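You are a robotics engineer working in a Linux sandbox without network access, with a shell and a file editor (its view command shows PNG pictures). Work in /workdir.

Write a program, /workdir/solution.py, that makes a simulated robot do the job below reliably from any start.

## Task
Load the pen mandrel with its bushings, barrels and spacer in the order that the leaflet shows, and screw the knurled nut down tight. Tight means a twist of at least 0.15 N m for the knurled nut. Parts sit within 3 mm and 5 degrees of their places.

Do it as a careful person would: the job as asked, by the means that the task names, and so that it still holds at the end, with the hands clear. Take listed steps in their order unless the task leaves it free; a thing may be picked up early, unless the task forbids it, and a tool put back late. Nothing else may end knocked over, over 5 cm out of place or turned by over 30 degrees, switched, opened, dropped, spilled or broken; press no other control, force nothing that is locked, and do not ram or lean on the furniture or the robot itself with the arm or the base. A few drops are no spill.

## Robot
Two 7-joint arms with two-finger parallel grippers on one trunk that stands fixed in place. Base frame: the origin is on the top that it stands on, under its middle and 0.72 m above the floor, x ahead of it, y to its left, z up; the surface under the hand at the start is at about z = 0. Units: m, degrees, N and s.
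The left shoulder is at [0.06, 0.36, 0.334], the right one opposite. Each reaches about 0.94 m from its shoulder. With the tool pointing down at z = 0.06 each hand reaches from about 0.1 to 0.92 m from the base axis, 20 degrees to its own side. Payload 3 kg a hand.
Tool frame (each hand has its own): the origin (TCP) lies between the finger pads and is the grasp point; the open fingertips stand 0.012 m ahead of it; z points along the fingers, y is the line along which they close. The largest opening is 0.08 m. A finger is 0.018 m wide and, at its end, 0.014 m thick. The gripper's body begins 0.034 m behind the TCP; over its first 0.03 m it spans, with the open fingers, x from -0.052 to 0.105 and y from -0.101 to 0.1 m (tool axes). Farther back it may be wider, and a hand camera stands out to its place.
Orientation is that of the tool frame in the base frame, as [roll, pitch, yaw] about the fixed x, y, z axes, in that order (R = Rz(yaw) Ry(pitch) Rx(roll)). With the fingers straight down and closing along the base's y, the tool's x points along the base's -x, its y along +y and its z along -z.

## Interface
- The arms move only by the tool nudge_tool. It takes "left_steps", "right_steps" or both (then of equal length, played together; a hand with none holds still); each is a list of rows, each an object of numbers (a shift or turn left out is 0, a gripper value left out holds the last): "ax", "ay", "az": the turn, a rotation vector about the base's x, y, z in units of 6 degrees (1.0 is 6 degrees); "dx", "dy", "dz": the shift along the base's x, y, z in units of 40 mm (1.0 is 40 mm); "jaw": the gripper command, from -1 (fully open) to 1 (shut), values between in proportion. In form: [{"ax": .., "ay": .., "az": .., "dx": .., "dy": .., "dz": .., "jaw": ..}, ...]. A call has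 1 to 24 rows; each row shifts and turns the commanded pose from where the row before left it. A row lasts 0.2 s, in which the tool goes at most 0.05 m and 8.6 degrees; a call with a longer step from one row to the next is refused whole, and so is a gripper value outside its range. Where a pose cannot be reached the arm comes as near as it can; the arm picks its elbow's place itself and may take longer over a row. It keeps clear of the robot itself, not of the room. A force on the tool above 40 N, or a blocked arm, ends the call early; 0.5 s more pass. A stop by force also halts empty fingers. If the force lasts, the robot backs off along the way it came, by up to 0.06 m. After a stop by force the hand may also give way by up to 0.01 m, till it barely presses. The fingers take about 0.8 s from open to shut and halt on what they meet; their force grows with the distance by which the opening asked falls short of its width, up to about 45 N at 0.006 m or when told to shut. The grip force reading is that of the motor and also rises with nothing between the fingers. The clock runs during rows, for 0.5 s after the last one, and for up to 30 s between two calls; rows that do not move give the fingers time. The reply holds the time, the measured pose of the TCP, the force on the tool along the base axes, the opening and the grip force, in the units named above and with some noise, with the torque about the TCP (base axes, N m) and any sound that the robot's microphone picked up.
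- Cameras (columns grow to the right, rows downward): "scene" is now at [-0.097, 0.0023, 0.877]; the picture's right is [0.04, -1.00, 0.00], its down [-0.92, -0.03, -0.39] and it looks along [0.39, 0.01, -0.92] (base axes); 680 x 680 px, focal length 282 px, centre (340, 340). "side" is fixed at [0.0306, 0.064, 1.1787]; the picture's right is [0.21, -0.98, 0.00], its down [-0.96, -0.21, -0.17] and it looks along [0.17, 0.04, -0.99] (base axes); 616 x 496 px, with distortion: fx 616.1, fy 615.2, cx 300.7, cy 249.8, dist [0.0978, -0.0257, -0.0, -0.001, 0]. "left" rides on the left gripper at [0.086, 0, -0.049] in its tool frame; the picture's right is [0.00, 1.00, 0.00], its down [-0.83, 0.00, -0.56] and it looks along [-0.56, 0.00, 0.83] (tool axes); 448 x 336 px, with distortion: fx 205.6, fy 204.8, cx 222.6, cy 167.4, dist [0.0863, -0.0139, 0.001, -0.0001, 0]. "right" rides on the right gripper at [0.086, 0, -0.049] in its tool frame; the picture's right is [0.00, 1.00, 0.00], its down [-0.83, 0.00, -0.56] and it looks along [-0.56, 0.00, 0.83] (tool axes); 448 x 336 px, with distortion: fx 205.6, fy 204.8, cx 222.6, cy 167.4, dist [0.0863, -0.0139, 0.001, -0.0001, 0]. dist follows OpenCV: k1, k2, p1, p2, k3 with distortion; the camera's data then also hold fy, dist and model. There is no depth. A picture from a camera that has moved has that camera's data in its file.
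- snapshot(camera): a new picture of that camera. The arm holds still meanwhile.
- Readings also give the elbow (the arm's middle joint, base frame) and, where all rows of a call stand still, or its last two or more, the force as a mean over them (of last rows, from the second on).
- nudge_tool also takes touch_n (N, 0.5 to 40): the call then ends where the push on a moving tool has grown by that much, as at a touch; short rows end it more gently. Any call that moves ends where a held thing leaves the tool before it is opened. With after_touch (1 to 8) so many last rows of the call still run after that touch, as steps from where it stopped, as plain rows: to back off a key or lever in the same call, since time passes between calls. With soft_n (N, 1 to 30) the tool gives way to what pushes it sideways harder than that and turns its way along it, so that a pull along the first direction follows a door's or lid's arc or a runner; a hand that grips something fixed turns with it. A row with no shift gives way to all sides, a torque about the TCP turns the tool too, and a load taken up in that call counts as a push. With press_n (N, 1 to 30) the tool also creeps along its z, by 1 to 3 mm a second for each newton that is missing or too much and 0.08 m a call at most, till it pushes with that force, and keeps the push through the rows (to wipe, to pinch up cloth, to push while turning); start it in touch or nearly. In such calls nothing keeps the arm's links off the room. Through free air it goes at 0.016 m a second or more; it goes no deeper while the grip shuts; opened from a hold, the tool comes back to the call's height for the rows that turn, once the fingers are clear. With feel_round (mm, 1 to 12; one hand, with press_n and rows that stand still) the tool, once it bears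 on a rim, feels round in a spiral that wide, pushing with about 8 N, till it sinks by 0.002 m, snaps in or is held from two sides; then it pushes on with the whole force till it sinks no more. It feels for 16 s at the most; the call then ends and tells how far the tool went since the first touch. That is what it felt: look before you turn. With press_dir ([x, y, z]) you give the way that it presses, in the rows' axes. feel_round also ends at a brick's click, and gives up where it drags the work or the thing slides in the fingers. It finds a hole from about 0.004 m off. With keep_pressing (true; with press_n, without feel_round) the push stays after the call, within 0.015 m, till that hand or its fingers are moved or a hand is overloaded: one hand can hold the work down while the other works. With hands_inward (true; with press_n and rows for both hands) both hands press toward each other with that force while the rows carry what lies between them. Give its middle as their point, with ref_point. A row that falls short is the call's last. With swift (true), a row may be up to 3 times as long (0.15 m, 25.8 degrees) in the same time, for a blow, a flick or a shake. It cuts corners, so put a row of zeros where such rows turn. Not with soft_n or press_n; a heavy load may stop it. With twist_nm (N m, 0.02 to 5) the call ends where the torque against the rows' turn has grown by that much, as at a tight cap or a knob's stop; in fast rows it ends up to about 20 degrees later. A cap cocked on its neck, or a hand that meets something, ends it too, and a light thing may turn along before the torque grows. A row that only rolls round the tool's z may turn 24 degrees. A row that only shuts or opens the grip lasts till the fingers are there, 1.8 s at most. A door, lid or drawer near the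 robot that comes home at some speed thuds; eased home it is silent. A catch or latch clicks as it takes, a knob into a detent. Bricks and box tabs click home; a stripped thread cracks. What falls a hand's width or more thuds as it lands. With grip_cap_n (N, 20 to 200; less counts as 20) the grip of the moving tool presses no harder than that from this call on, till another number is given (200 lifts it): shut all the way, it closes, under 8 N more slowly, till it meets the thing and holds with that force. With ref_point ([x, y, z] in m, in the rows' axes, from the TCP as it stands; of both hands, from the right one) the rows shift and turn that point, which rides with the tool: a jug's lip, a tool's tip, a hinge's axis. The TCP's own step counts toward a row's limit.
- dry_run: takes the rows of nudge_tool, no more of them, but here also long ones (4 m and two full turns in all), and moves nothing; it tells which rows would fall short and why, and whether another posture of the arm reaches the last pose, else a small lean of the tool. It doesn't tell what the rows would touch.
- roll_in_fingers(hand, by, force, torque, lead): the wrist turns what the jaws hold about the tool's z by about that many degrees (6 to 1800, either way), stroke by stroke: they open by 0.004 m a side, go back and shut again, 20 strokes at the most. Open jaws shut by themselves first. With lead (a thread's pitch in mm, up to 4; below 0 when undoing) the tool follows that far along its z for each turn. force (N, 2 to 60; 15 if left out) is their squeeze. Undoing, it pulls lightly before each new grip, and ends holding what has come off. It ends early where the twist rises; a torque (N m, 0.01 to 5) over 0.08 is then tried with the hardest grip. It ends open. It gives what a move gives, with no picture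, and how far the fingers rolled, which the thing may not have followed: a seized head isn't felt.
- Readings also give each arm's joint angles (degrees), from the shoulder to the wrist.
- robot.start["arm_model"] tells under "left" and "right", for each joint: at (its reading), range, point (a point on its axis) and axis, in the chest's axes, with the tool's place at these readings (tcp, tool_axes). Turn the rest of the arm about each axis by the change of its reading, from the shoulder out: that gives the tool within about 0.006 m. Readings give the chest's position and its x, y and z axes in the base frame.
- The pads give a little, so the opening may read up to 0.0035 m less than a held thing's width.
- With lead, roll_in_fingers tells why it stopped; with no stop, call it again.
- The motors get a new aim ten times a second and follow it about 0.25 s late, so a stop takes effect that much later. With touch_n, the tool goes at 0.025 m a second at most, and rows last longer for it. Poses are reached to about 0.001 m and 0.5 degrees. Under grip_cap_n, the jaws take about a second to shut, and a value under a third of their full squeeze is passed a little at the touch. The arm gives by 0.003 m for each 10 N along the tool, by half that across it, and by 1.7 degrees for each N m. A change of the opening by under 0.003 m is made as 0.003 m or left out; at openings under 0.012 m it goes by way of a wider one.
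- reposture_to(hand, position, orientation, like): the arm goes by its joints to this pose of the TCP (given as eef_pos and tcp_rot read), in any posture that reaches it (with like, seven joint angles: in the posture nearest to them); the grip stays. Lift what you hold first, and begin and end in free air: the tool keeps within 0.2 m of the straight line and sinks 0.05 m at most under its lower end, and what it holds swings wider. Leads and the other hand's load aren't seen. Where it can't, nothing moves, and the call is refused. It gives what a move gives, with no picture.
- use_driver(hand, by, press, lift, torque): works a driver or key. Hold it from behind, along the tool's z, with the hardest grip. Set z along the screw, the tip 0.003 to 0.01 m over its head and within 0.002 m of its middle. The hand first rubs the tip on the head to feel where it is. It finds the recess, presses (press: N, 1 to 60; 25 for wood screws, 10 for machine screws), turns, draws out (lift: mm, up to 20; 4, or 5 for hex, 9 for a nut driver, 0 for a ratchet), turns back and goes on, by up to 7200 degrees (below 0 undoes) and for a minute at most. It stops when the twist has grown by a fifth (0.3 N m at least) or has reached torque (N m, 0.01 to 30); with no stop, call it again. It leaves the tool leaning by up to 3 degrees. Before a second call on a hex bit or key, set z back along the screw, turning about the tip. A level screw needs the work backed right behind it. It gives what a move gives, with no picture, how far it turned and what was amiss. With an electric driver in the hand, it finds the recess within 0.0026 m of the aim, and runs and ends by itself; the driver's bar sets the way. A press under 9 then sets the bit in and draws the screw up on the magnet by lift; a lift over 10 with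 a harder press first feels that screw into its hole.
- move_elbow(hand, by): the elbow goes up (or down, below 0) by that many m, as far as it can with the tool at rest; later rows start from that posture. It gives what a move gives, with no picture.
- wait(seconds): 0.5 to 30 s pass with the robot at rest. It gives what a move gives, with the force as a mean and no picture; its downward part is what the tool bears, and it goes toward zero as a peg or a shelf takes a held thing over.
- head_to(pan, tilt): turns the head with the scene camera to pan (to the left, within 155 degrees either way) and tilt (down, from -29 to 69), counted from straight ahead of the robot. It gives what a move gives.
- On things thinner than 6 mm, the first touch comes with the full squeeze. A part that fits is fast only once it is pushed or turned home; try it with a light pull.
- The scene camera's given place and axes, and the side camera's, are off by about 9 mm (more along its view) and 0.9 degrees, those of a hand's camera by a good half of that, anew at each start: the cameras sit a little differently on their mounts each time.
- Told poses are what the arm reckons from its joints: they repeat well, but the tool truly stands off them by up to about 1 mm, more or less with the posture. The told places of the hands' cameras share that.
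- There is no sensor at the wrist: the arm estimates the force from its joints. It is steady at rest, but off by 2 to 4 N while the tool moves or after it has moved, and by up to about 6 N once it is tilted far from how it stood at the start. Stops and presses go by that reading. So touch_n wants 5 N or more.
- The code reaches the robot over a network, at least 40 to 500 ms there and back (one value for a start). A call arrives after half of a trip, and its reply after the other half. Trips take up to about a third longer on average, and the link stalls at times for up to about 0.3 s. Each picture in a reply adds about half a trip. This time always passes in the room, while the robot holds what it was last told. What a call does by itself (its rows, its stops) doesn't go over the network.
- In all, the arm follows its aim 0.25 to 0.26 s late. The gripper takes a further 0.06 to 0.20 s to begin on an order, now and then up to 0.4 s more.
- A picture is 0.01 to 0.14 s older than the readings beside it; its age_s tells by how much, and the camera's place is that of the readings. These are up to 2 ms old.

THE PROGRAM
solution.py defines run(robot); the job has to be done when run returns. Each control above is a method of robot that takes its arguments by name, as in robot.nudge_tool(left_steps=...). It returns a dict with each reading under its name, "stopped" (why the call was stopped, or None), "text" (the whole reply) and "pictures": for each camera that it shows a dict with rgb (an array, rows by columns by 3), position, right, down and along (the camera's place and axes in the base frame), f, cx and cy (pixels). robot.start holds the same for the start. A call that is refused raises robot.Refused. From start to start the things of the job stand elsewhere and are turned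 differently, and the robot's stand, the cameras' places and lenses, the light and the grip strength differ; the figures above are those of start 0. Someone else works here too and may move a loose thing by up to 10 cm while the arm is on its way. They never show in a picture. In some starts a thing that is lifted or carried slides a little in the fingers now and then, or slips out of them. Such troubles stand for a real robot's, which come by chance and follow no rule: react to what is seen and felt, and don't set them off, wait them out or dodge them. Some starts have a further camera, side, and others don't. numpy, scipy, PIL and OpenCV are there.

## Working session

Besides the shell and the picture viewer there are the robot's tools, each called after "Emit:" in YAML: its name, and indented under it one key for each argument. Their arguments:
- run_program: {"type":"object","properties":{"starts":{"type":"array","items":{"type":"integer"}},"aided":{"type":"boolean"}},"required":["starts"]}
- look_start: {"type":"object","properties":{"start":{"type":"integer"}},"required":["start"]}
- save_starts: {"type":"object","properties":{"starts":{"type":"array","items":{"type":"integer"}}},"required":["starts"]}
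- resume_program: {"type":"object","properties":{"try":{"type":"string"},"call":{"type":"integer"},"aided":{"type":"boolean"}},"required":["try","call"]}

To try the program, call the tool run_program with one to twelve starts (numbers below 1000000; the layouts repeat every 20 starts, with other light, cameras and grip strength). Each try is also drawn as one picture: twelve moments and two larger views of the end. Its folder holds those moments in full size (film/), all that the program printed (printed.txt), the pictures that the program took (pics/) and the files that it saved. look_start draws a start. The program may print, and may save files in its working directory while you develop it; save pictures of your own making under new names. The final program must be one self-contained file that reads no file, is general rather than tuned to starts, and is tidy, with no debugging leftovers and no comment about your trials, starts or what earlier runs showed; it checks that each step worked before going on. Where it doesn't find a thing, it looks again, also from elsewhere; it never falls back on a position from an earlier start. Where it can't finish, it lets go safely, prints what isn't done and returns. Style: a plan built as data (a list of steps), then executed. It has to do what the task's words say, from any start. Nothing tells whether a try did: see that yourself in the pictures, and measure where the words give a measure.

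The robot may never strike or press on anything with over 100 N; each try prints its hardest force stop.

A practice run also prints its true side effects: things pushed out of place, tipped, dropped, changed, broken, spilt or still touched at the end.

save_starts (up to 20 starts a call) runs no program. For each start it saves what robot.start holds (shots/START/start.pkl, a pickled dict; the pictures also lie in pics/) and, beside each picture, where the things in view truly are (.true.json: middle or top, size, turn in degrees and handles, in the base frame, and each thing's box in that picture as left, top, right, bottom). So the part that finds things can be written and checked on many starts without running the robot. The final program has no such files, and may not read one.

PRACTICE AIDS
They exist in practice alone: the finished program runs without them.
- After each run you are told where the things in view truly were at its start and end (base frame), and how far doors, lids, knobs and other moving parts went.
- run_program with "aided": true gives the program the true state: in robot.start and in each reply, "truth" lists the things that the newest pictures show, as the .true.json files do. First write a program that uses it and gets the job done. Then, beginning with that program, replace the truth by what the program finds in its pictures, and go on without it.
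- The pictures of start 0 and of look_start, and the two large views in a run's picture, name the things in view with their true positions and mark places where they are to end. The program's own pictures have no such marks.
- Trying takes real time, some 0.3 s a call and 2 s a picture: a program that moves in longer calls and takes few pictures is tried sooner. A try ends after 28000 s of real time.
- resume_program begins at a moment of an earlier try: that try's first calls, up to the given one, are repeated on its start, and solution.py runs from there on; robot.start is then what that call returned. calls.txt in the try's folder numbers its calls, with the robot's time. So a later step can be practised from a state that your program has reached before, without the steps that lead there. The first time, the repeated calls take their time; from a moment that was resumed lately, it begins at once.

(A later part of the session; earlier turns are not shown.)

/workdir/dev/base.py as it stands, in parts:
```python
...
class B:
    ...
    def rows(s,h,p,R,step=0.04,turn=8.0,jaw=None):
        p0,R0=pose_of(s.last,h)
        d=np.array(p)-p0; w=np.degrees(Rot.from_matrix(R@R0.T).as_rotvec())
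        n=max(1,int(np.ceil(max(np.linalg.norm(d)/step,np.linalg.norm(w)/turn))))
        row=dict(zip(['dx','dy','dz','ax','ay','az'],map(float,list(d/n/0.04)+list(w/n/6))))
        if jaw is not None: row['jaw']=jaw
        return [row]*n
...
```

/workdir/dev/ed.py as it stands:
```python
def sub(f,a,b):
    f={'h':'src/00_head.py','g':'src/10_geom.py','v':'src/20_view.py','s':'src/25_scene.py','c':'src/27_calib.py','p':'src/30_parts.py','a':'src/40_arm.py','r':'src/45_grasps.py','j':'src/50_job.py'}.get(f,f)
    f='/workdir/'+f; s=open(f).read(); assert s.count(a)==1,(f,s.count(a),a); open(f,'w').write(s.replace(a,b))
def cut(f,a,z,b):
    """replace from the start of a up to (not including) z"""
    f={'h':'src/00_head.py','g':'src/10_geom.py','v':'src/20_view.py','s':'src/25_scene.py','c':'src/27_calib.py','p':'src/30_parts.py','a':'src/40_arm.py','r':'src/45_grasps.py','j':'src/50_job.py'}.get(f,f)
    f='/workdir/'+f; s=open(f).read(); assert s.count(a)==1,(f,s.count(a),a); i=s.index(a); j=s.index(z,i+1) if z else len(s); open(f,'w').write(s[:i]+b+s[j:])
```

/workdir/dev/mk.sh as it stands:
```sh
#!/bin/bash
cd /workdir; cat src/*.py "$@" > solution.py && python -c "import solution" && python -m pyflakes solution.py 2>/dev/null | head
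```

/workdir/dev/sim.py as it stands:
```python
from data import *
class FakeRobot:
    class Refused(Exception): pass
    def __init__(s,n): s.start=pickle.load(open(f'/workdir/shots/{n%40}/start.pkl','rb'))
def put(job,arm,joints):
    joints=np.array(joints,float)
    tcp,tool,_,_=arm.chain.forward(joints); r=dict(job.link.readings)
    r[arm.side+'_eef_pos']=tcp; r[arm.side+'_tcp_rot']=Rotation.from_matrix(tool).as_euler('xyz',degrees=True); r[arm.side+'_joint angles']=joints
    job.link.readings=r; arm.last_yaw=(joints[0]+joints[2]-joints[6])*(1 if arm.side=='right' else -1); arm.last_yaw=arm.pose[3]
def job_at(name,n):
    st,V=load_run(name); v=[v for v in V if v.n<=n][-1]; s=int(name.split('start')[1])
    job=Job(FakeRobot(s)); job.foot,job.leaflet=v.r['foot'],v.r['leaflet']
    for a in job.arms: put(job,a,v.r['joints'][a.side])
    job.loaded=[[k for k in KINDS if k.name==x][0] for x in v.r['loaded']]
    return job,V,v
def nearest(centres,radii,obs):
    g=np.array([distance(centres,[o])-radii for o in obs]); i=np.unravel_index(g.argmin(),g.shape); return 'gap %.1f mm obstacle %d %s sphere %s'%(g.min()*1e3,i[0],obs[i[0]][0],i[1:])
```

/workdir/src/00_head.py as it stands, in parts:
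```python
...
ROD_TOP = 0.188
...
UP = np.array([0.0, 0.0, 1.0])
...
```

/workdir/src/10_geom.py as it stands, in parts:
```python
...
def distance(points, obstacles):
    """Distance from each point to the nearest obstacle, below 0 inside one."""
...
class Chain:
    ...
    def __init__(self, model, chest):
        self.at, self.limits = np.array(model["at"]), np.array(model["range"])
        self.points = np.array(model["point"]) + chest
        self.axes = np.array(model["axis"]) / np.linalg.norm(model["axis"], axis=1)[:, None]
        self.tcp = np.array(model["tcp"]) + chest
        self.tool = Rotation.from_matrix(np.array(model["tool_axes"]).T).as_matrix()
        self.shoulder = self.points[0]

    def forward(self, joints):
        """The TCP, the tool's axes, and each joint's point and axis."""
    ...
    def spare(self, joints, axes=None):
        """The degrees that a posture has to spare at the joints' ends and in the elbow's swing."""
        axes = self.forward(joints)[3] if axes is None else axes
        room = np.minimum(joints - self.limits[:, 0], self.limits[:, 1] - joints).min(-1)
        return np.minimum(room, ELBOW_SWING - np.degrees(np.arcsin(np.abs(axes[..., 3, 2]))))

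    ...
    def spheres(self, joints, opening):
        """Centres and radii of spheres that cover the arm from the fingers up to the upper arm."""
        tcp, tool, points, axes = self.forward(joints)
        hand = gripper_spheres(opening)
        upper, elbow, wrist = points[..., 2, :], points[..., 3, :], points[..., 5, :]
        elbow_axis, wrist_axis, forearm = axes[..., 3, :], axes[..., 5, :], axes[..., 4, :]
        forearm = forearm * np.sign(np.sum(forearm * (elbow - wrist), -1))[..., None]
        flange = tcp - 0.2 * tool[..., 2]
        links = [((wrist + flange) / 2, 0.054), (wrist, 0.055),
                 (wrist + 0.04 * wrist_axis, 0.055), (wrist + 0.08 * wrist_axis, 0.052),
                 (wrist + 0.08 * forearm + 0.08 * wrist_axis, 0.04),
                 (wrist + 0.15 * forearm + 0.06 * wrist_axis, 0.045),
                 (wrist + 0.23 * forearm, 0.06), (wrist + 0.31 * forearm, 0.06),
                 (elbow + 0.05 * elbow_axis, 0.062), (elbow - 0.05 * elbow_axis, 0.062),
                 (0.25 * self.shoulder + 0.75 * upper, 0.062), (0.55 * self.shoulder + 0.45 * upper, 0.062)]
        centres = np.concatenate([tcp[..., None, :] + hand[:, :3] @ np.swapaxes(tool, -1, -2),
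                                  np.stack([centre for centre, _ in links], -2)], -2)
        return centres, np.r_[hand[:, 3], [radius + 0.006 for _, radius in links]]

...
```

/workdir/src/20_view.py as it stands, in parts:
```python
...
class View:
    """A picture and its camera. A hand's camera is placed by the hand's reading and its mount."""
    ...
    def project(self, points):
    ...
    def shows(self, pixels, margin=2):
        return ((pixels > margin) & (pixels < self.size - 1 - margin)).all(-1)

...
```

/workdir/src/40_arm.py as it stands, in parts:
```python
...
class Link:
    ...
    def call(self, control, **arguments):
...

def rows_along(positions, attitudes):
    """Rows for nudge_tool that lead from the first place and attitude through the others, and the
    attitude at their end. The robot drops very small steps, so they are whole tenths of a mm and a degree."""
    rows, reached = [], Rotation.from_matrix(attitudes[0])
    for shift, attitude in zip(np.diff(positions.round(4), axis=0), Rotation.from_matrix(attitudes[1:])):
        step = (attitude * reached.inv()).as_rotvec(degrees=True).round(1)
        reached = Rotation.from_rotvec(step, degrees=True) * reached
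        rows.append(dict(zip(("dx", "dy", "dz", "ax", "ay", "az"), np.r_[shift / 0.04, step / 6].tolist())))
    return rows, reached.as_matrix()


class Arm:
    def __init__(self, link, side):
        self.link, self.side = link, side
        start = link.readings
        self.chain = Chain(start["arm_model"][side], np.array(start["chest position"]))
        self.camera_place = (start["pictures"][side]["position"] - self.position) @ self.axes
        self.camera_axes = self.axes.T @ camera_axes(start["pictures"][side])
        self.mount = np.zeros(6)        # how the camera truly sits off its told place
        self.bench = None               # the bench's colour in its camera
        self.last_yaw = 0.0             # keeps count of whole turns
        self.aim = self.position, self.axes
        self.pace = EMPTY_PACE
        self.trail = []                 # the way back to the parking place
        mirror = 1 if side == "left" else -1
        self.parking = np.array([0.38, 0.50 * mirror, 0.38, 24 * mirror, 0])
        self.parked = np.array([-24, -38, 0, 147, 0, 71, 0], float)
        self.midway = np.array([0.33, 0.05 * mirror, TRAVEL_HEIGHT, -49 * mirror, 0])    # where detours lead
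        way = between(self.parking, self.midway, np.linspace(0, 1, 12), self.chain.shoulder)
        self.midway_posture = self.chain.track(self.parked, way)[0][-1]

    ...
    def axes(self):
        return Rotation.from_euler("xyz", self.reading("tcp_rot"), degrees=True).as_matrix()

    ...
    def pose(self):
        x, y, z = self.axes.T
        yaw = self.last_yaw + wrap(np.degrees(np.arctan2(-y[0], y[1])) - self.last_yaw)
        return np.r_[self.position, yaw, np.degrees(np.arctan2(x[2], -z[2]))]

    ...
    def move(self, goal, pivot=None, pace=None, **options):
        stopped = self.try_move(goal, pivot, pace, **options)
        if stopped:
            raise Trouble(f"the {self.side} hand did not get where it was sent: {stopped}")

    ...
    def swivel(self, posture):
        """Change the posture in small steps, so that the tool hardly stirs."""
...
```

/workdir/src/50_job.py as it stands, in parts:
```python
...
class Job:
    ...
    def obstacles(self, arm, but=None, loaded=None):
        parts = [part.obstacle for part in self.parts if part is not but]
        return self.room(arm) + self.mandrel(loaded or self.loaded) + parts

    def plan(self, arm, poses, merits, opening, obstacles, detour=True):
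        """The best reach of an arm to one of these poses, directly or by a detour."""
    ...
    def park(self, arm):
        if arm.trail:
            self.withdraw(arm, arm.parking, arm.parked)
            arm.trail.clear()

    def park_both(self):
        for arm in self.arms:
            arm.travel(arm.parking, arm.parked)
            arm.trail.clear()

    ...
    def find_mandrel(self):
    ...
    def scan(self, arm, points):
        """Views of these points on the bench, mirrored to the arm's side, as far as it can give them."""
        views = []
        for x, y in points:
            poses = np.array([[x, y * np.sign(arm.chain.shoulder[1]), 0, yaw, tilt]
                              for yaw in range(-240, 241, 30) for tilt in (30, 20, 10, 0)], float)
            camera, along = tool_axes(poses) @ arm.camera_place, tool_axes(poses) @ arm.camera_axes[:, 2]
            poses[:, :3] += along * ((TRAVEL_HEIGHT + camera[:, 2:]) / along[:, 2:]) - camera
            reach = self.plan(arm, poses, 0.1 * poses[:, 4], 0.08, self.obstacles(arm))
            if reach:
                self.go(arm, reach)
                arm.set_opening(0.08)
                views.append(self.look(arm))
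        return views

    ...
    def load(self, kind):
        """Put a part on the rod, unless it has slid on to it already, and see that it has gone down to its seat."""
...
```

View /workdir/runs/031_start3/film.png

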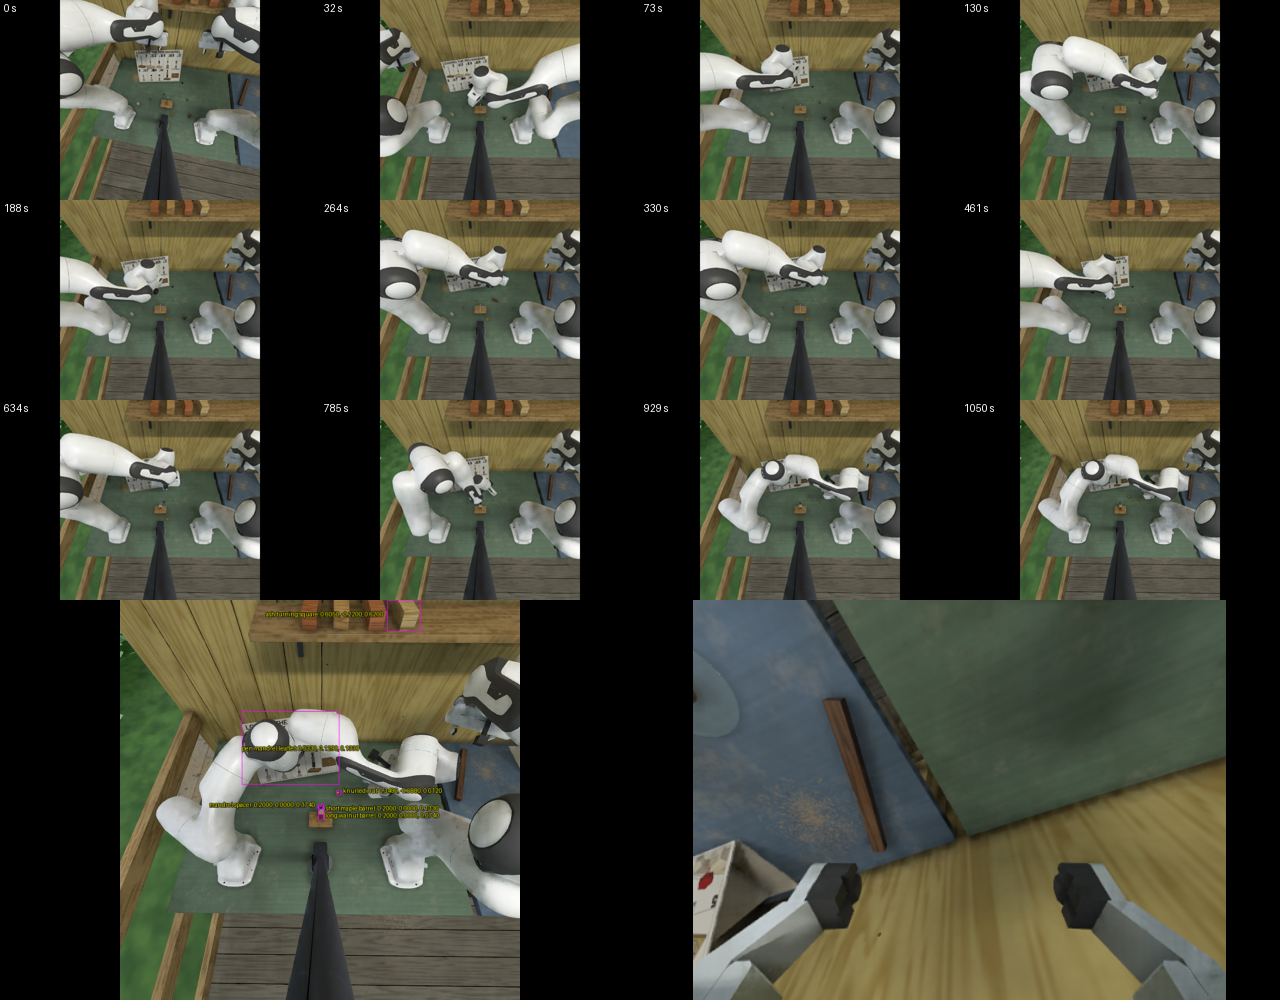

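```bash
cd /workdir/dev && cat > t17.py <<'E'
from sim import *
for n in (434,438,457+2,467,470):
    job,V,v=job_at('031_start3',n)
    arm=job.arms[0]; print(v.n,arm.pose.round(3),arm.joints,'spare',arm.chain.spare(arm.joints))
    print(nearest(*arm.chain.spheres(arm.joints,.037),job.obstacles(arm)))
    c,r=arm.chain.spheres(arm.joints,.037)
    if n==434:
        for i in range(len(c)-12,len(c)): print(i,c[i].round(3),r[i],'%.0f'%(1e3*(distance(c[i],job.obstacles(arm))-r[i])))
        print(job.leaflet,job.foot)
print(arm.chain.limits)
E
python t17.py; grep -n "^435\| 435 " ../runs/031_start3/calls.txt | cut -c1-600; ls ../runs/031_start3 ../runs/031_start3/film
```

```text
434 [  0.388  -0.089   0.106 -52.446 -29.872] [ 62.6  23.4 -11.4 142.  -14.4 -15.4  15.7] spare 17.6
gap 63.1 mm obstacle 44 [ 0.2   -0.     0.174] sphere (np.int64(38),)
37 [0.312 0.028 0.262] 0.06 73
38 [0.298 0.066 0.244] 0.061 63
39 [0.334 0.082 0.249] 0.061 100
40 [0.371 0.098 0.255] 0.057999999999999996 117
41 [0.353 0.11  0.332] 0.046 177
42 [0.32  0.113 0.397] 0.051 207
43 [0.248 0.102 0.465] 0.066 215
44 [0.23  0.114 0.542] 0.066 215
45 [0.206 0.221 0.596] 0.068 236
46 [0.127 0.159 0.588] 0.068 159
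47 [0.103 0.276 0.552] 0.068 198
48 [0.086 0.31  0.465] 0.068 104
[ 0.441  0.111 11.36 ] [ 0.2   -0.    -0.126]
438 [  0.362  -0.058   0.255 -52.443 -29.909] [ 52.9  -6.3   0.7 151.1  -4.    5.3   5.1] spare 22.900000000000006
gap 103.8 mm obstacle 44 [ 0.2   -0.     0.174] sphere (np.int64(28),)
459 [ 0.369 -0.065  0.077 60.496 49.76 ] [ 61.2  27.  -18.4 129.8  87.   55.5  32.3] spare 23.761537290441463
gap 29.7 mm obstacle 35 [0.559 0.134 0.105] sphere (np.int64(17),)
467 [   0.309   -0.171    0.255 -109.007   46.545] [ 48.3  41.6  37.   78.  -42.1 112.3 -21.7] spare 8.449293047214514
gap 45.4 mm obstacle 34 [ 0.378 -0.502  0.452] sphere (np.int64(36),)
470 [   0.3     -0.182    0.256 -115.467   49.005] [ 33.   69.6  82.6  74.3 -79.3 136.8 -14.3] spare -36.35372497255834
gap 27.7 mm obstacle 15 [ 0.06  -0.36   0.334] sphere (np.int64(35),)
[[-164.  164.]
 [ -99.   99.]
 [-164.  164.]
 [   6.  174.]
 [-164.  164.]
 [ -33.  179.]
 [-209.  119.]]
435:435 786.9 s nudge_tool
../runs/031_start3:
calls.txt
film
film.png
pics
printed.txt
solution.py
views.pkl

../runs/031_start3/film:
00_0s.png
01_32s.png
02_73s.png
03_130s.png
04_188s.png
05_264s.png
06_330s.png
07_461s.png
08_634s.png
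09_785s.png
10_929s.png
11_1050s.png
```

```bash
cd /workdir && python -c "
import cv2
im=cv2.imread('runs/031_start3/film/09_785s.png'); print(im.shape)
h,w=im.shape[:2]
cv2.imwrite('dev/m0.png',cv2.resize(im[int(h*.05):int(h*.7),int(w*.05):int(w*.75)],None,fx=2,fy=2,interpolation=cv2.INTER_CUBIC))"; grep -h "leant\|blocked" runs/*/printed.txt | cut -c1-260 | head -20
```

```text
(400, 640, 3)
  122 nudg l pick touch_n=12 [297.9, 233.1, 41.7] [-179.9, 0.0, 69.9] F [-1.7, -0.3, -0.8] Tz -0.21 w 0.0281 t 203.4 the left forearm leant on something, up to 57 N | hardest press of base, trunk or arm so far: 53 N | stops so far: 1 | stopped in row 4 (left h
TROUBLE the left hand did not get where it was sent: stopped in row 4 (left hand): the arm was blocked (forearm on something outside); the commanded pose is now the measured one
   62 nudg r pick touch_n=12 [239.4, 238.9, 16.3] [180.0, 10.1, -109.9] F [-0.5, 1.0, -0.4] Tz 0.12 w 0.0248 t 114.2 the right wrist leant on something, up to 6 N
   63 nudg r pick [239.3, 239.8, 16.7] [179.9, 10.4, -109.8] F [-1.1, 1.0, -0.6] Tz 0.05 w 0.0122 t 115.4 the right wrist leant on something, up to 9 N
   64 nudg r pick [233.4, 217.2, 254.8] [180.0, 10.2, -109.9] F [-1.0, 0.7, -1.0] Tz -0.01 w 0.012 t 118.3 the right wrist leant on something, up to 9 N
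  147 nudg r go [451.9, -302.7, 339.0] [-179.8, -6.6, -160.2] F [0.0, -1.5, -0.2] Tz 0.12 w 0.0799 t 281.4 the right wrist leant on something, up to 25 N | stops so far: 1 | stopped in row 9 (right hand): the arm was blocked; the commanded pose is now the meas
TROUBLE the right hand did not get where it was sent: stopped in row 9 (right hand): the arm was blocked; the commanded pose is now the measured one
  435 nudg l pick touch_n=12 [388.5, -91.9, 97.7] [179.7, 29.9, 127.4] F [-1.5, 0.9, 0.2] Tz 0.16 w 0.037 t 786.9 the left forearm leant on something, up to 17 N | stops so far: 1 | stopped in row 1 (left hand): the arm was blocked; the commanded pose is now t
Could not start the nut on the thread: the left hand did not get where it was sent: stopped in row 1 (left hand): the arm was blocked; the commanded pose is now the measured one.
```

View /workdir/dev/m0.png

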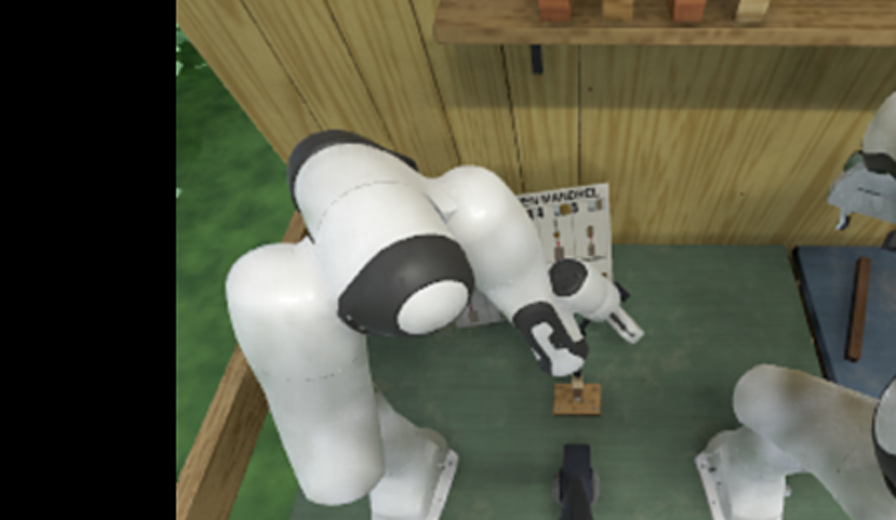

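```bash
cd /workdir/dev && ls ../runs/031_start3/pics | head -5; ls ../runs/031_start3/pics | grep scene; cat > t18.py <<'E'
from sim import *
import json,glob
job,V,v=job_at('031_start3',434)
f=sorted(glob.glob('../runs/031_start3/pics/*scene*.json'))[-1]; cam=json.load(open(f)); print(cam)
im=cv2.imread('../runs/031_start3/film/09_785s.png')[:,120:520]
cam['rgb']=np.zeros((680,680,3))
for k in('position','right','down','along'): cam[k]=np.array(cam[k])
w=View(cam); S=4; im=cv2.resize(im,None,fx=S,fy=S,interpolation=cv2.INTER_CUBIC); k=S*400/680
arm=job.arms[0]; c,r=arm.chain.spheres(arm.joints,.037)
for i in range(len(c)-18,len(c)):
    p=w.project(c[i])*k; d=(c[i]-w.place)@w.axes[:,2]
    cv2.circle(im,tuple(int(x) for x in p),int(r[i]/d*w.focal[0]*k),(0,0,255),1); cv2.putText(im,str(i),tuple(int(x) for x in p),0,.4,(255,0,0))
p=w.project(job.rod+ROD_TOP*UP)*k; cv2.circle(im,tuple(int(x) for x in p),3,(0,255,255),-1)
cv2.imwrite('m0.png',im[250:1000,150:1050])
print(arm.chain.forward(arm.joints)[3].round(2)); print(arm.chain.forward(arm.joints)[2].round(3))
E
python t18.py
```

```text
000_left.json
000_left.png
000_right.json
000_right.png
000_scene.json
000_scene.json
000_scene.png
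007_scene.json
007_scene.png
{'position': [-0.094, 0.0, 0.8794], 'right': [0.0005, -1.0, 0.0], 'down': [-0.9064, -0.0005, -0.4225], 'along': [0.4225, 0.0002, -0.9064], 'f': 323.3, 'cx': 340.0, 'cy': 340.0, 'age_s': 0.044}
[[ 0.    0.   -1.  ]
 [ 0.89  0.46  0.  ]
 [-0.18  0.35 -0.92]
 [ 0.79  0.61  0.08]
 [-0.22  0.16  0.96]
 [ 0.91  0.4   0.14]
 [-0.31  0.39  0.87]]
[[ 0.06   0.36   0.334]
 [ 0.06   0.36   0.334]
 [ 0.118  0.248  0.624]
 [ 0.167  0.19   0.592]
 [ 0.298  0.066  0.244]
 [ 0.298  0.066  0.244]
 [ 0.357 -0.049  0.193]]
```

View /workdir/dev/m0.png

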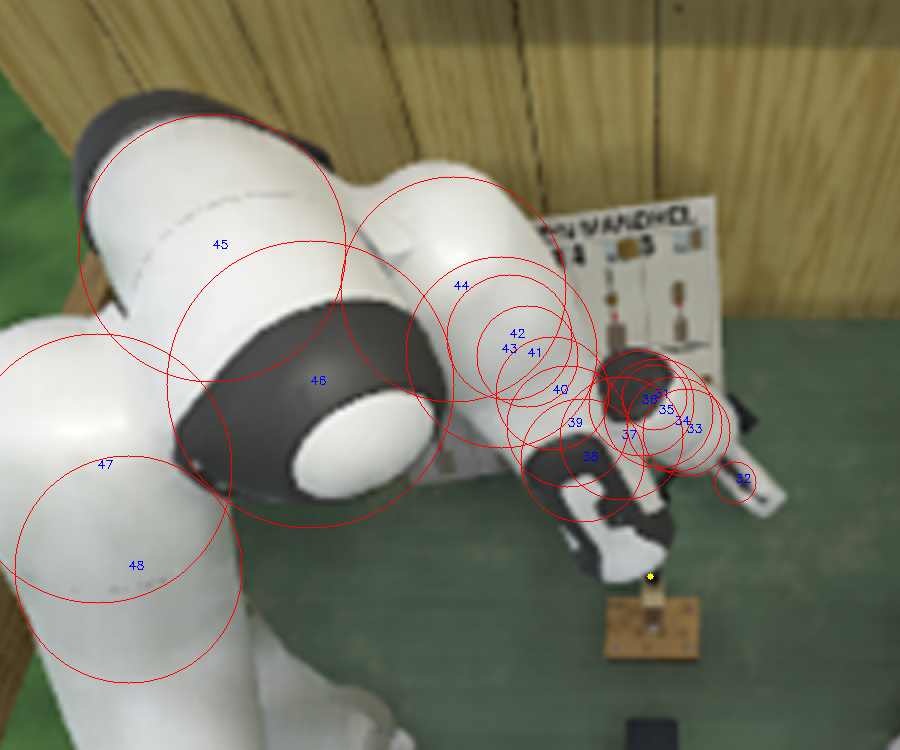

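```bash
cd /workdir/dev && cat > t19.py <<'E'
from sim import *
for s in (0,3,4,15):
    st=FakeRobot(s).start
    for side in('left','right'):
        print(s,side,np.round(st['arm_model'][side]['axis'],1).tolist())
ims=[]
for s in (0,3):
    job=Job(FakeRobot(s)); st=job.link.readings
    w=View(st['pictures']['side' if 'side' in st['pictures'] else 'scene']); im=np.ascontiguousarray(w.rgb[...,::-1].astype(np.uint8)); S=1.5
    im=cv2.resize(im,None,fx=S,fy=S)
    for arm in job.arms:
        c,r=arm.chain.spheres(arm.joints,.037)
        for i in range(len(c)-12,len(c)):
            p=w.project(c[i])*S; d=(c[i]-w.place)@w.axes[:,2]
            cv2.circle(im,tuple(int(x) for x in p),int(r[i]/d*w.focal[0]*S),(0,0,255),1); cv2.putText(im,str(i),tuple(int(x) for x in p),0,.4,(255,0,0))
    ims.append(cv2.resize(im,(900,int(900*im.shape[0]/im.shape[1])))[:600])
cv2.imwrite('m0.png',np.vstack(ims))
E
python t19.py
```

```text
0 left [[0.0, 0.0, -1.0], [-0.3, 1.0, 0.0], [0.4, 0.1, -0.9], [-0.3, 0.9, -0.0], [-0.9, -0.3, 0.4], [-0.3, 1.0, 0.0], [-0.0, -0.0, 1.0]]
0 right [[0.0, 0.0, 1.0], [-0.0, 1.0, 0.0], [-0.5, -0.0, 0.9], [-0.0, 1.0, 0.0], [0.9, 0.0, -0.3], [-0.0, 1.0, -0.0], [0.0, -0.0, -1.0]]
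3 left [[0.0, 0.0, -1.0], [0.3, 1.0, 0.0], [0.3, -0.1, -0.9], [0.4, 0.9, 0.0], [-0.9, 0.4, 0.4], [0.4, 0.9, 0.0], [-0.0, -0.0, 1.0]]
3 right [[0.0, 0.0, 1.0], [-0.2, 1.0, 0.0], [-0.5, -0.1, 0.9], [-0.3, 1.0, -0.1], [0.9, 0.3, -0.2], [-0.3, 1.0, 0.0], [-0.0, 0.0, -1.0]]
4 left [[0.0, 0.0, -1.0], [0.1, 1.0, 0.0], [0.5, -0.1, -0.9], [0.2, 1.0, 0.0], [-1.0, 0.2, 0.2], [0.2, 1.0, 0.0], [0.0, -0.0, 1.0]]
4 right [[0.0, 0.0, 1.0], [-0.6, 0.8, 0.0], [-0.3, -0.2, 0.9], [-0.6, 0.8, -0.0], [0.8, 0.6, -0.3], [-0.6, 0.8, 0.0], [-0.0, -0.0, -1.0]]
15 left [[0.0, 0.0, -1.0], [0.5, 0.8, 0.0], [0.2, -0.1, -1.0], [0.7, 0.7, 0.0], [-0.7, 0.6, 0.3], [0.7, 0.8, 0.0], [-0.0, -0.0, 1.0]]
15 right [[0.0, 0.0, 1.0], [-0.1, 1.0, 0.0], [-0.5, -0.0, 0.8], [-0.0, 1.0, 0.0], [1.0, 0.0, -0.3], [-0.0, 1.0, -0.0], [-0.0, -0.0, -1.0]]
```

View /workdir/dev/m0.png

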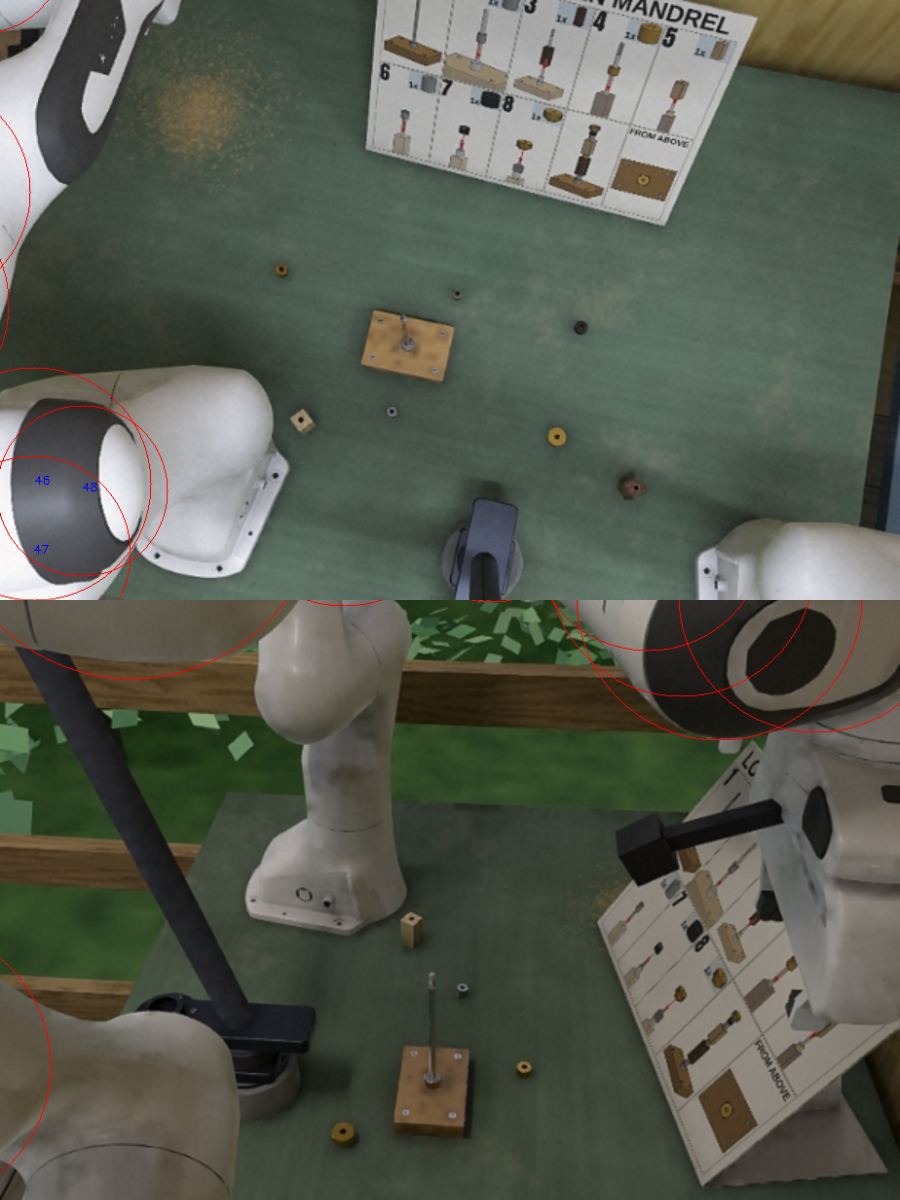

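```bash
cd /workdir/dev && cat > t19.py <<'E'
from sim import *
ims=[]
for s in range(20):
    job=Job(FakeRobot(s)); st=job.link.readings
    w=View(st['pictures']['scene']); S=2.5
    im=cv2.resize(np.ascontiguousarray(w.rgb[...,::-1].astype(np.uint8)),None,fx=S,fy=S,interpolation=cv2.INTER_CUBIC)
    im=cv2.copyMakeBorder(im,300,300,300,300,0)
    for arm in job.arms:
        c,r=arm.chain.spheres(arm.joints,.08)
        if not w.shows(w.project(c[[35,38]]),30).all(): continue
        for i in [31,32,33,38,39,40,41,42]:
            p=w.project(c[i])*S+300; d=(c[i]-w.place)@w.axes[:,2]
            cv2.circle(im,tuple(int(x) for x in p),int(r[i]/d*w.focal[0]*S),(0,0,255),1); cv2.putText(im,str(i),tuple(int(x) for x in p),0,.4,(255,0,0))
        p=(w.project(c[37])*S+300).astype(int)
        t=im[p[1]-150:p[1]+250,p[0]-200:p[0]+200].copy(); cv2.putText(t,f'{s} {arm.side}',(5,15),0,.6,(0,255,255)); ims.append((arm.side,t))
L=[t for s,t in ims if s=='left'][:3]; R=[t for s,t in ims if s=='right'][:3]
cv2.imwrite('m0.png',np.vstack([np.hstack(L),np.hstack(R)]))
E
python t19.py
```

```text
(no output)
```

View /workdir/dev/m0.png

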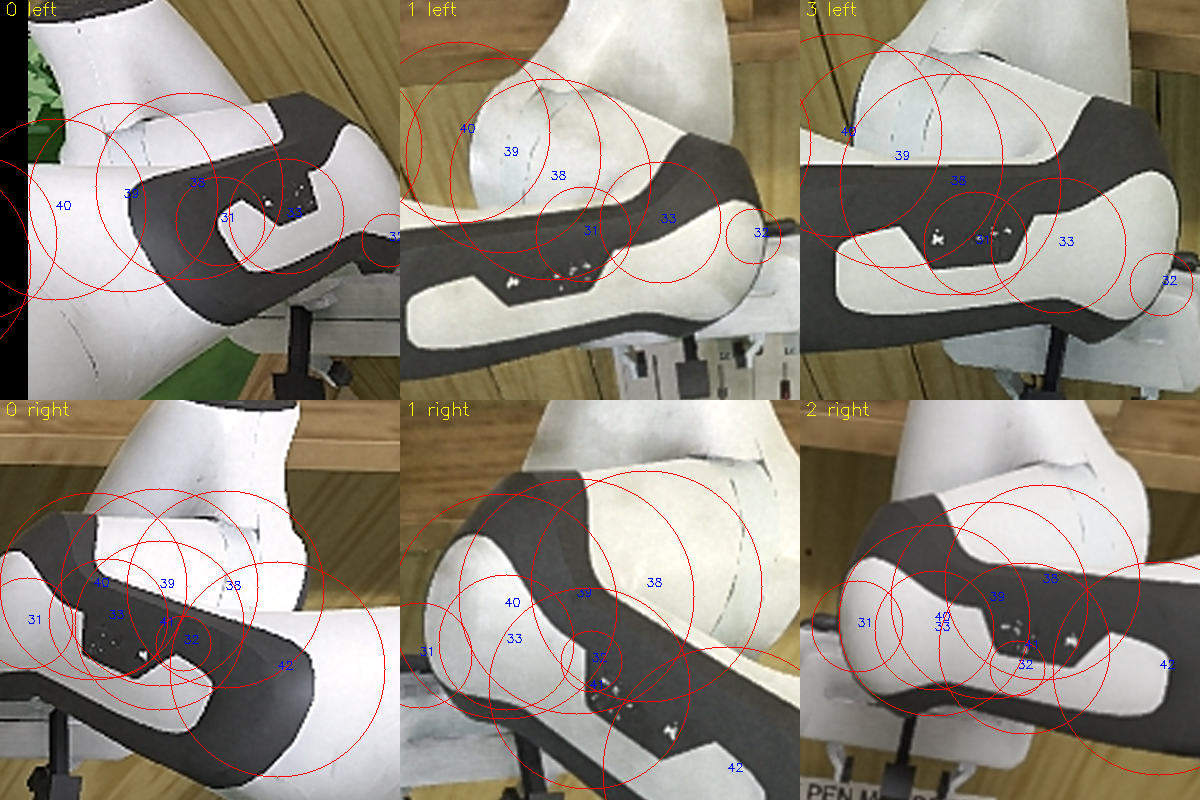

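```bash
cd /workdir && cat > dev/probe3.py <<'E'
np.set_printoptions(precision=4,suppress=True,linewidth=200)
def run(robot):
    job=Job(robot); job.park_both(); job.find_mandrel()
    L,R=job.arms
    for arm,m in((L,1),(R,-1)):
        for i,(yaw,tilt) in enumerate(((0,45),(-90,0),(-150,30))):
            arm.move(np.array([0.30,0.10*m,0.33,yaw*m,tilt]),arm.chain.shoulder)
            p=job.link.call("snapshot",camera="scene")["pictures"]["scene"]
            cv2.imwrite(f'hand_{arm.side}_{i}.png',p['rgb'][...,::-1])
            import pickle; pickle.dump((p,arm.joints),open(f'hand_{arm.side}_{i}.pkl','wb'))
        arm.move(arm.parking,arm.chain.shoulder); arm.swivel(arm.parked)
    arm=R
    arm.move(np.array([0.25,-0.95,0.35,-70,0.]),arm.chain.shoulder)
    def go(dy,n):
        r=robot.nudge_tool(right_steps=[dict(dy=dy/0.04)]*n+[{}]); print(dy*n,r['right_eef_pos'],r['right_tcp_rot'],r['right_joint angles'],r['stopped'],[l for l in r['text'].split('\n') if not l.startswith(('left','right','chest','head','clock','truth'))])
    go(-0.02,5); go(-0.02,5); go(0.02,2); go(0.02,5); go(0.02,3)
E
dev/mk.sh dev/probe3.py
```

```text
(no output)
```

Emit:
run_program:
  starts: [3]
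  aided: true

```text
start 3: the program crashed; ended at 13 s after 7 calls; force stops 0; side effects: none; picture: runs/032_start3/film.png
truly, at the start (base frame, m): steel bushing middle [0.223, 0.164, 0.007], turned -77.0 degrees; long walnut barrel middle [0.12, -0.224, 0.027], turned 32.0 degrees; brass bushing middle [0.301, 0.042, 0.006], turned 175.0 degrees; short maple barrel middle [0.15, 0.26, 0.021], turned 148.0 degrees; steel bushing middle [0.279, -0.192, 0.007], turned -22.0 degrees; mandrel spacer middle [0.465, -0.129, 0.006], turned -173.0 degrees; knurled nut middle [0.111, -0.066, 0.007], turned -10.0 degrees; ash turning square middle [0.605, -0.22, 0.62], turned -85.0 degrees; cedar turning square middle [0.605, -0.14, 0.62], turned -88.0 degrees; cherry turning square middle [0.605, 0.03, 0.62], turned -94.0 degrees; oak turning square middle [0.605, -0.05, 0.62], turned -91.0 degrees; pen mandrel leaflet middle [0.533, 0.129, 0.133], turned -79.0 degrees
truly, at the end (base frame, m): steel bushing middle [0.223, 0.164, 0.007], turned -77.0 degrees; long walnut barrel middle [0.12, -0.224, 0.027], turned 32.0 degrees; brass bushing middle [0.301, 0.042, 0.006], turned 175.0 degrees; short maple barrel middle [0.15, 0.26, 0.021], turned 148.0 degrees; steel bushing middle [0.279, -0.192, 0.007], turned -22.0 degrees; mandrel spacer middle [0.465, -0.129, 0.006], turned -173.0 degrees; knurled nut middle [0.111, -0.066, 0.007], turned -10.0 degrees; pen mandrel leaflet middle [0.533, 0.129, 0.133], turned -79.0 degrees; cherry turning square middle [0.605, 0.03, 0.62], turned -94.0 degrees; ash turning square middle [0.605, -0.22, 0.62], turned -85.0 degrees
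Traceback (most recent call last):
  File "solution.py", line 1650, in run
    arm.move(np.array([0.30,0.10*m,0.33,yaw*m,tilt]),arm.chain.shoulder)
    ~~~~~~~~^^^^^^^^^^^^^^^^^^^^^^^^^^^^^^^^^^^^^^^^^^^^^^^^^^^^^^^^^^^^
  File "solution.py", line 890, in move
    raise Trouble(f"the {self.side} hand did not get where it was sent: {stopped}")
<run_path>.Trouble: the left hand did not get where it was sent: stopped in row 10 (left hand): the arm was blocked (hand on something outside); the commanded pose is now the measured one
```

```bash
cd /workdir && python - <<'E'
s=open('dev/probe3.py').read()
s=s.replace("((0,45),(-90,0),(-150,30))","((-50,-20),(-140,-20),(-140,30))").replace("arm.move(np.array([0.30,0.10*m,0.33,yaw*m,tilt]),arm.chain.shoulder)","""r=job.plan(arm,np.array([[0.27,0.0*m,0.30,yaw*m,tilt]]),0,.08,job.obstacles(arm)); print(arm.side,i,r and r.clearance)
            if not r: continue
            job.go(arm,r)""").replace("arm.move(arm.parking,arm.chain.shoulder); arm.swivel(arm.parked)","job.park(arm)")
open('dev/probe3.py','w').write(s)
import sys; sys.path.insert(0,'dev')
from ed import *
sub('g','''        self.shoulder = self.points[0]
''','''        self.shoulder = self.points[0]
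        self.mirror = np.sign(self.shoulder[1])     # the arms are mirror images of each other
''')
sub('g','elbow_axis, wrist_axis, forearm = axes[..., 3, :], axes[..., 5, :], axes[..., 4, :]','elbow_axis, wrist_axis, forearm = axes[..., 3, :], -self.mirror * axes[..., 5, :], axes[..., 4, :]')
sub('a','''        mirror = 1 if side == "left" else -1
''','''        mirror = self.chain.mirror
''')
sub('j','y * np.sign(arm.chain.shoulder[1])','y * arm.chain.mirror')
E
dev/mk.sh dev/probe3.py
```

```text
(no output)
```

Emit:
run_program:
  starts: [0]
  aided: true

```text
start 0: the program ran to its end; ended at 67 s after 37 calls; force stops 0; side effects: none; picture: runs/033_start0/film.png
truly, at the start (base frame, m): steel bushing middle [0.161, 0.152, 0.007], turned -148.0 degrees; long walnut barrel middle [0.128, -0.167, 0.027], turned 45.0 degrees; brass bushing middle [0.317, 0.338, 0.006], turned -6.0 degrees; short maple barrel middle [0.124, 0.26, 0.021], turned -130.0 degrees; steel bushing middle [0.334, 0.101, 0.007], turned -31.0 degrees; mandrel spacer middle [0.325, -0.069, 0.006], turned 131.0 degrees; knurled nut middle [0.174, -0.065, 0.007], turned -161.0 degrees; ash turning square middle [0.655, -0.07, 0.62], turned -85.0 degrees
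truly, at the end (base frame, m): steel bushing middle [0.161, 0.152, 0.007], turned -148.0 degrees; long walnut barrel middle [0.128, -0.167, 0.027], turned 45.0 degrees; brass bushing middle [0.317, 0.338, 0.006], turned -6.0 degrees; short maple barrel middle [0.124, 0.26, 0.021], turned -130.0 degrees; steel bushing middle [0.334, 0.101, 0.007], turned -31.0 degrees; mandrel spacer middle [0.325, -0.069, 0.006], turned 131.0 degrees; knurled nut middle [0.174, -0.065, 0.007], turned -161.0 degrees; walnut segment middle [0.22, -0.945, 0.011], turned -80.0 degrees; maple segment middle [0.22, -0.86, 0.011], turned 110.0 degrees; walnut segment middle [0.295, -0.945, 0.011], turned 85.0 degrees; maple segment middle [0.295, -0.86, 0.011], turned -75.0 degrees; press plate middle [0.27, -0.735, 0.014], turned -90.0 degrees
left 0 0.07811949364036747
left 1 0.10073998934952488
left 2 0.06356163094174662
right 0 0.07796501585553126
right 1 0.10073271821361873
right 2 0.06284624232797788
-0.1 [0.25, -1.0494, 0.3492] [180.0, 0.0, 110.0] [-56.6, 33.5, -25.9, 71.3, 14.2, 78.2, -11.6] None []
-0.1 [0.2492, -1.1088, 0.3494] [179.9, 0.2, 109.9] [-70.4, 59.9, -21.8, 23.6, 19.1, 97.8, -9.0] None []
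0.04 [0.25, -1.0684, 0.3499] [179.9, 0.3, 110.0] [-58.1, 38.5, -27.0, 63.6, 16.8, 81.2, -12.4] None []
0.1 [0.2499, -0.9676, 0.349] [179.9, 0.3, 110.0] [-46.5, 16.6, -29.6, 96.6, 8.8, 68.9, -8.3] None []
0.06 [0.2494, -0.9081, 0.3495] [179.9, 0.3, 110.0] [-42.3, 5.3, -29.5, 110.2, 3.0, 65.0, -3.0] None []
```

```bash
cd /workdir/dev && cat > t19.py <<'E'
from sim import *
job=Job(FakeRobot(0)); rows=[]
for arm in job.arms:
    ims=[]
    for i in range(3):
        p,j=pickle.load(open(f'../runs/033_start0/hand_{arm.side}_{i}.pkl','rb')); w=View(p); S=3
        im=cv2.resize(np.ascontiguousarray(w.rgb[...,::-1].astype(np.uint8)),None,fx=S,fy=S,interpolation=cv2.INTER_CUBIC)
        c,r=arm.chain.spheres(j,.08)
        for i in [6,16,31,32,33,34,38,39,40,41,42]:
            p=w.project(c[i])*S; d=(c[i]-w.place)@w.axes[:,2]
            cv2.circle(im,tuple(int(x) for x in p),int(r[i]/d*w.focal[0]*S),(0,0,255),1); cv2.putText(im,str(i),tuple(int(x) for x in p),0,.4,(255,0,0))
        p=(w.project(c[33])*S).astype(int); ims.append(im[p[1]-220:p[1]+180,p[0]-200:p[0]+200])
    rows.append(np.hstack(ims))
cv2.imwrite('m0.png',np.vstack(rows))
E
python t19.py
```

```text
(no output)
```

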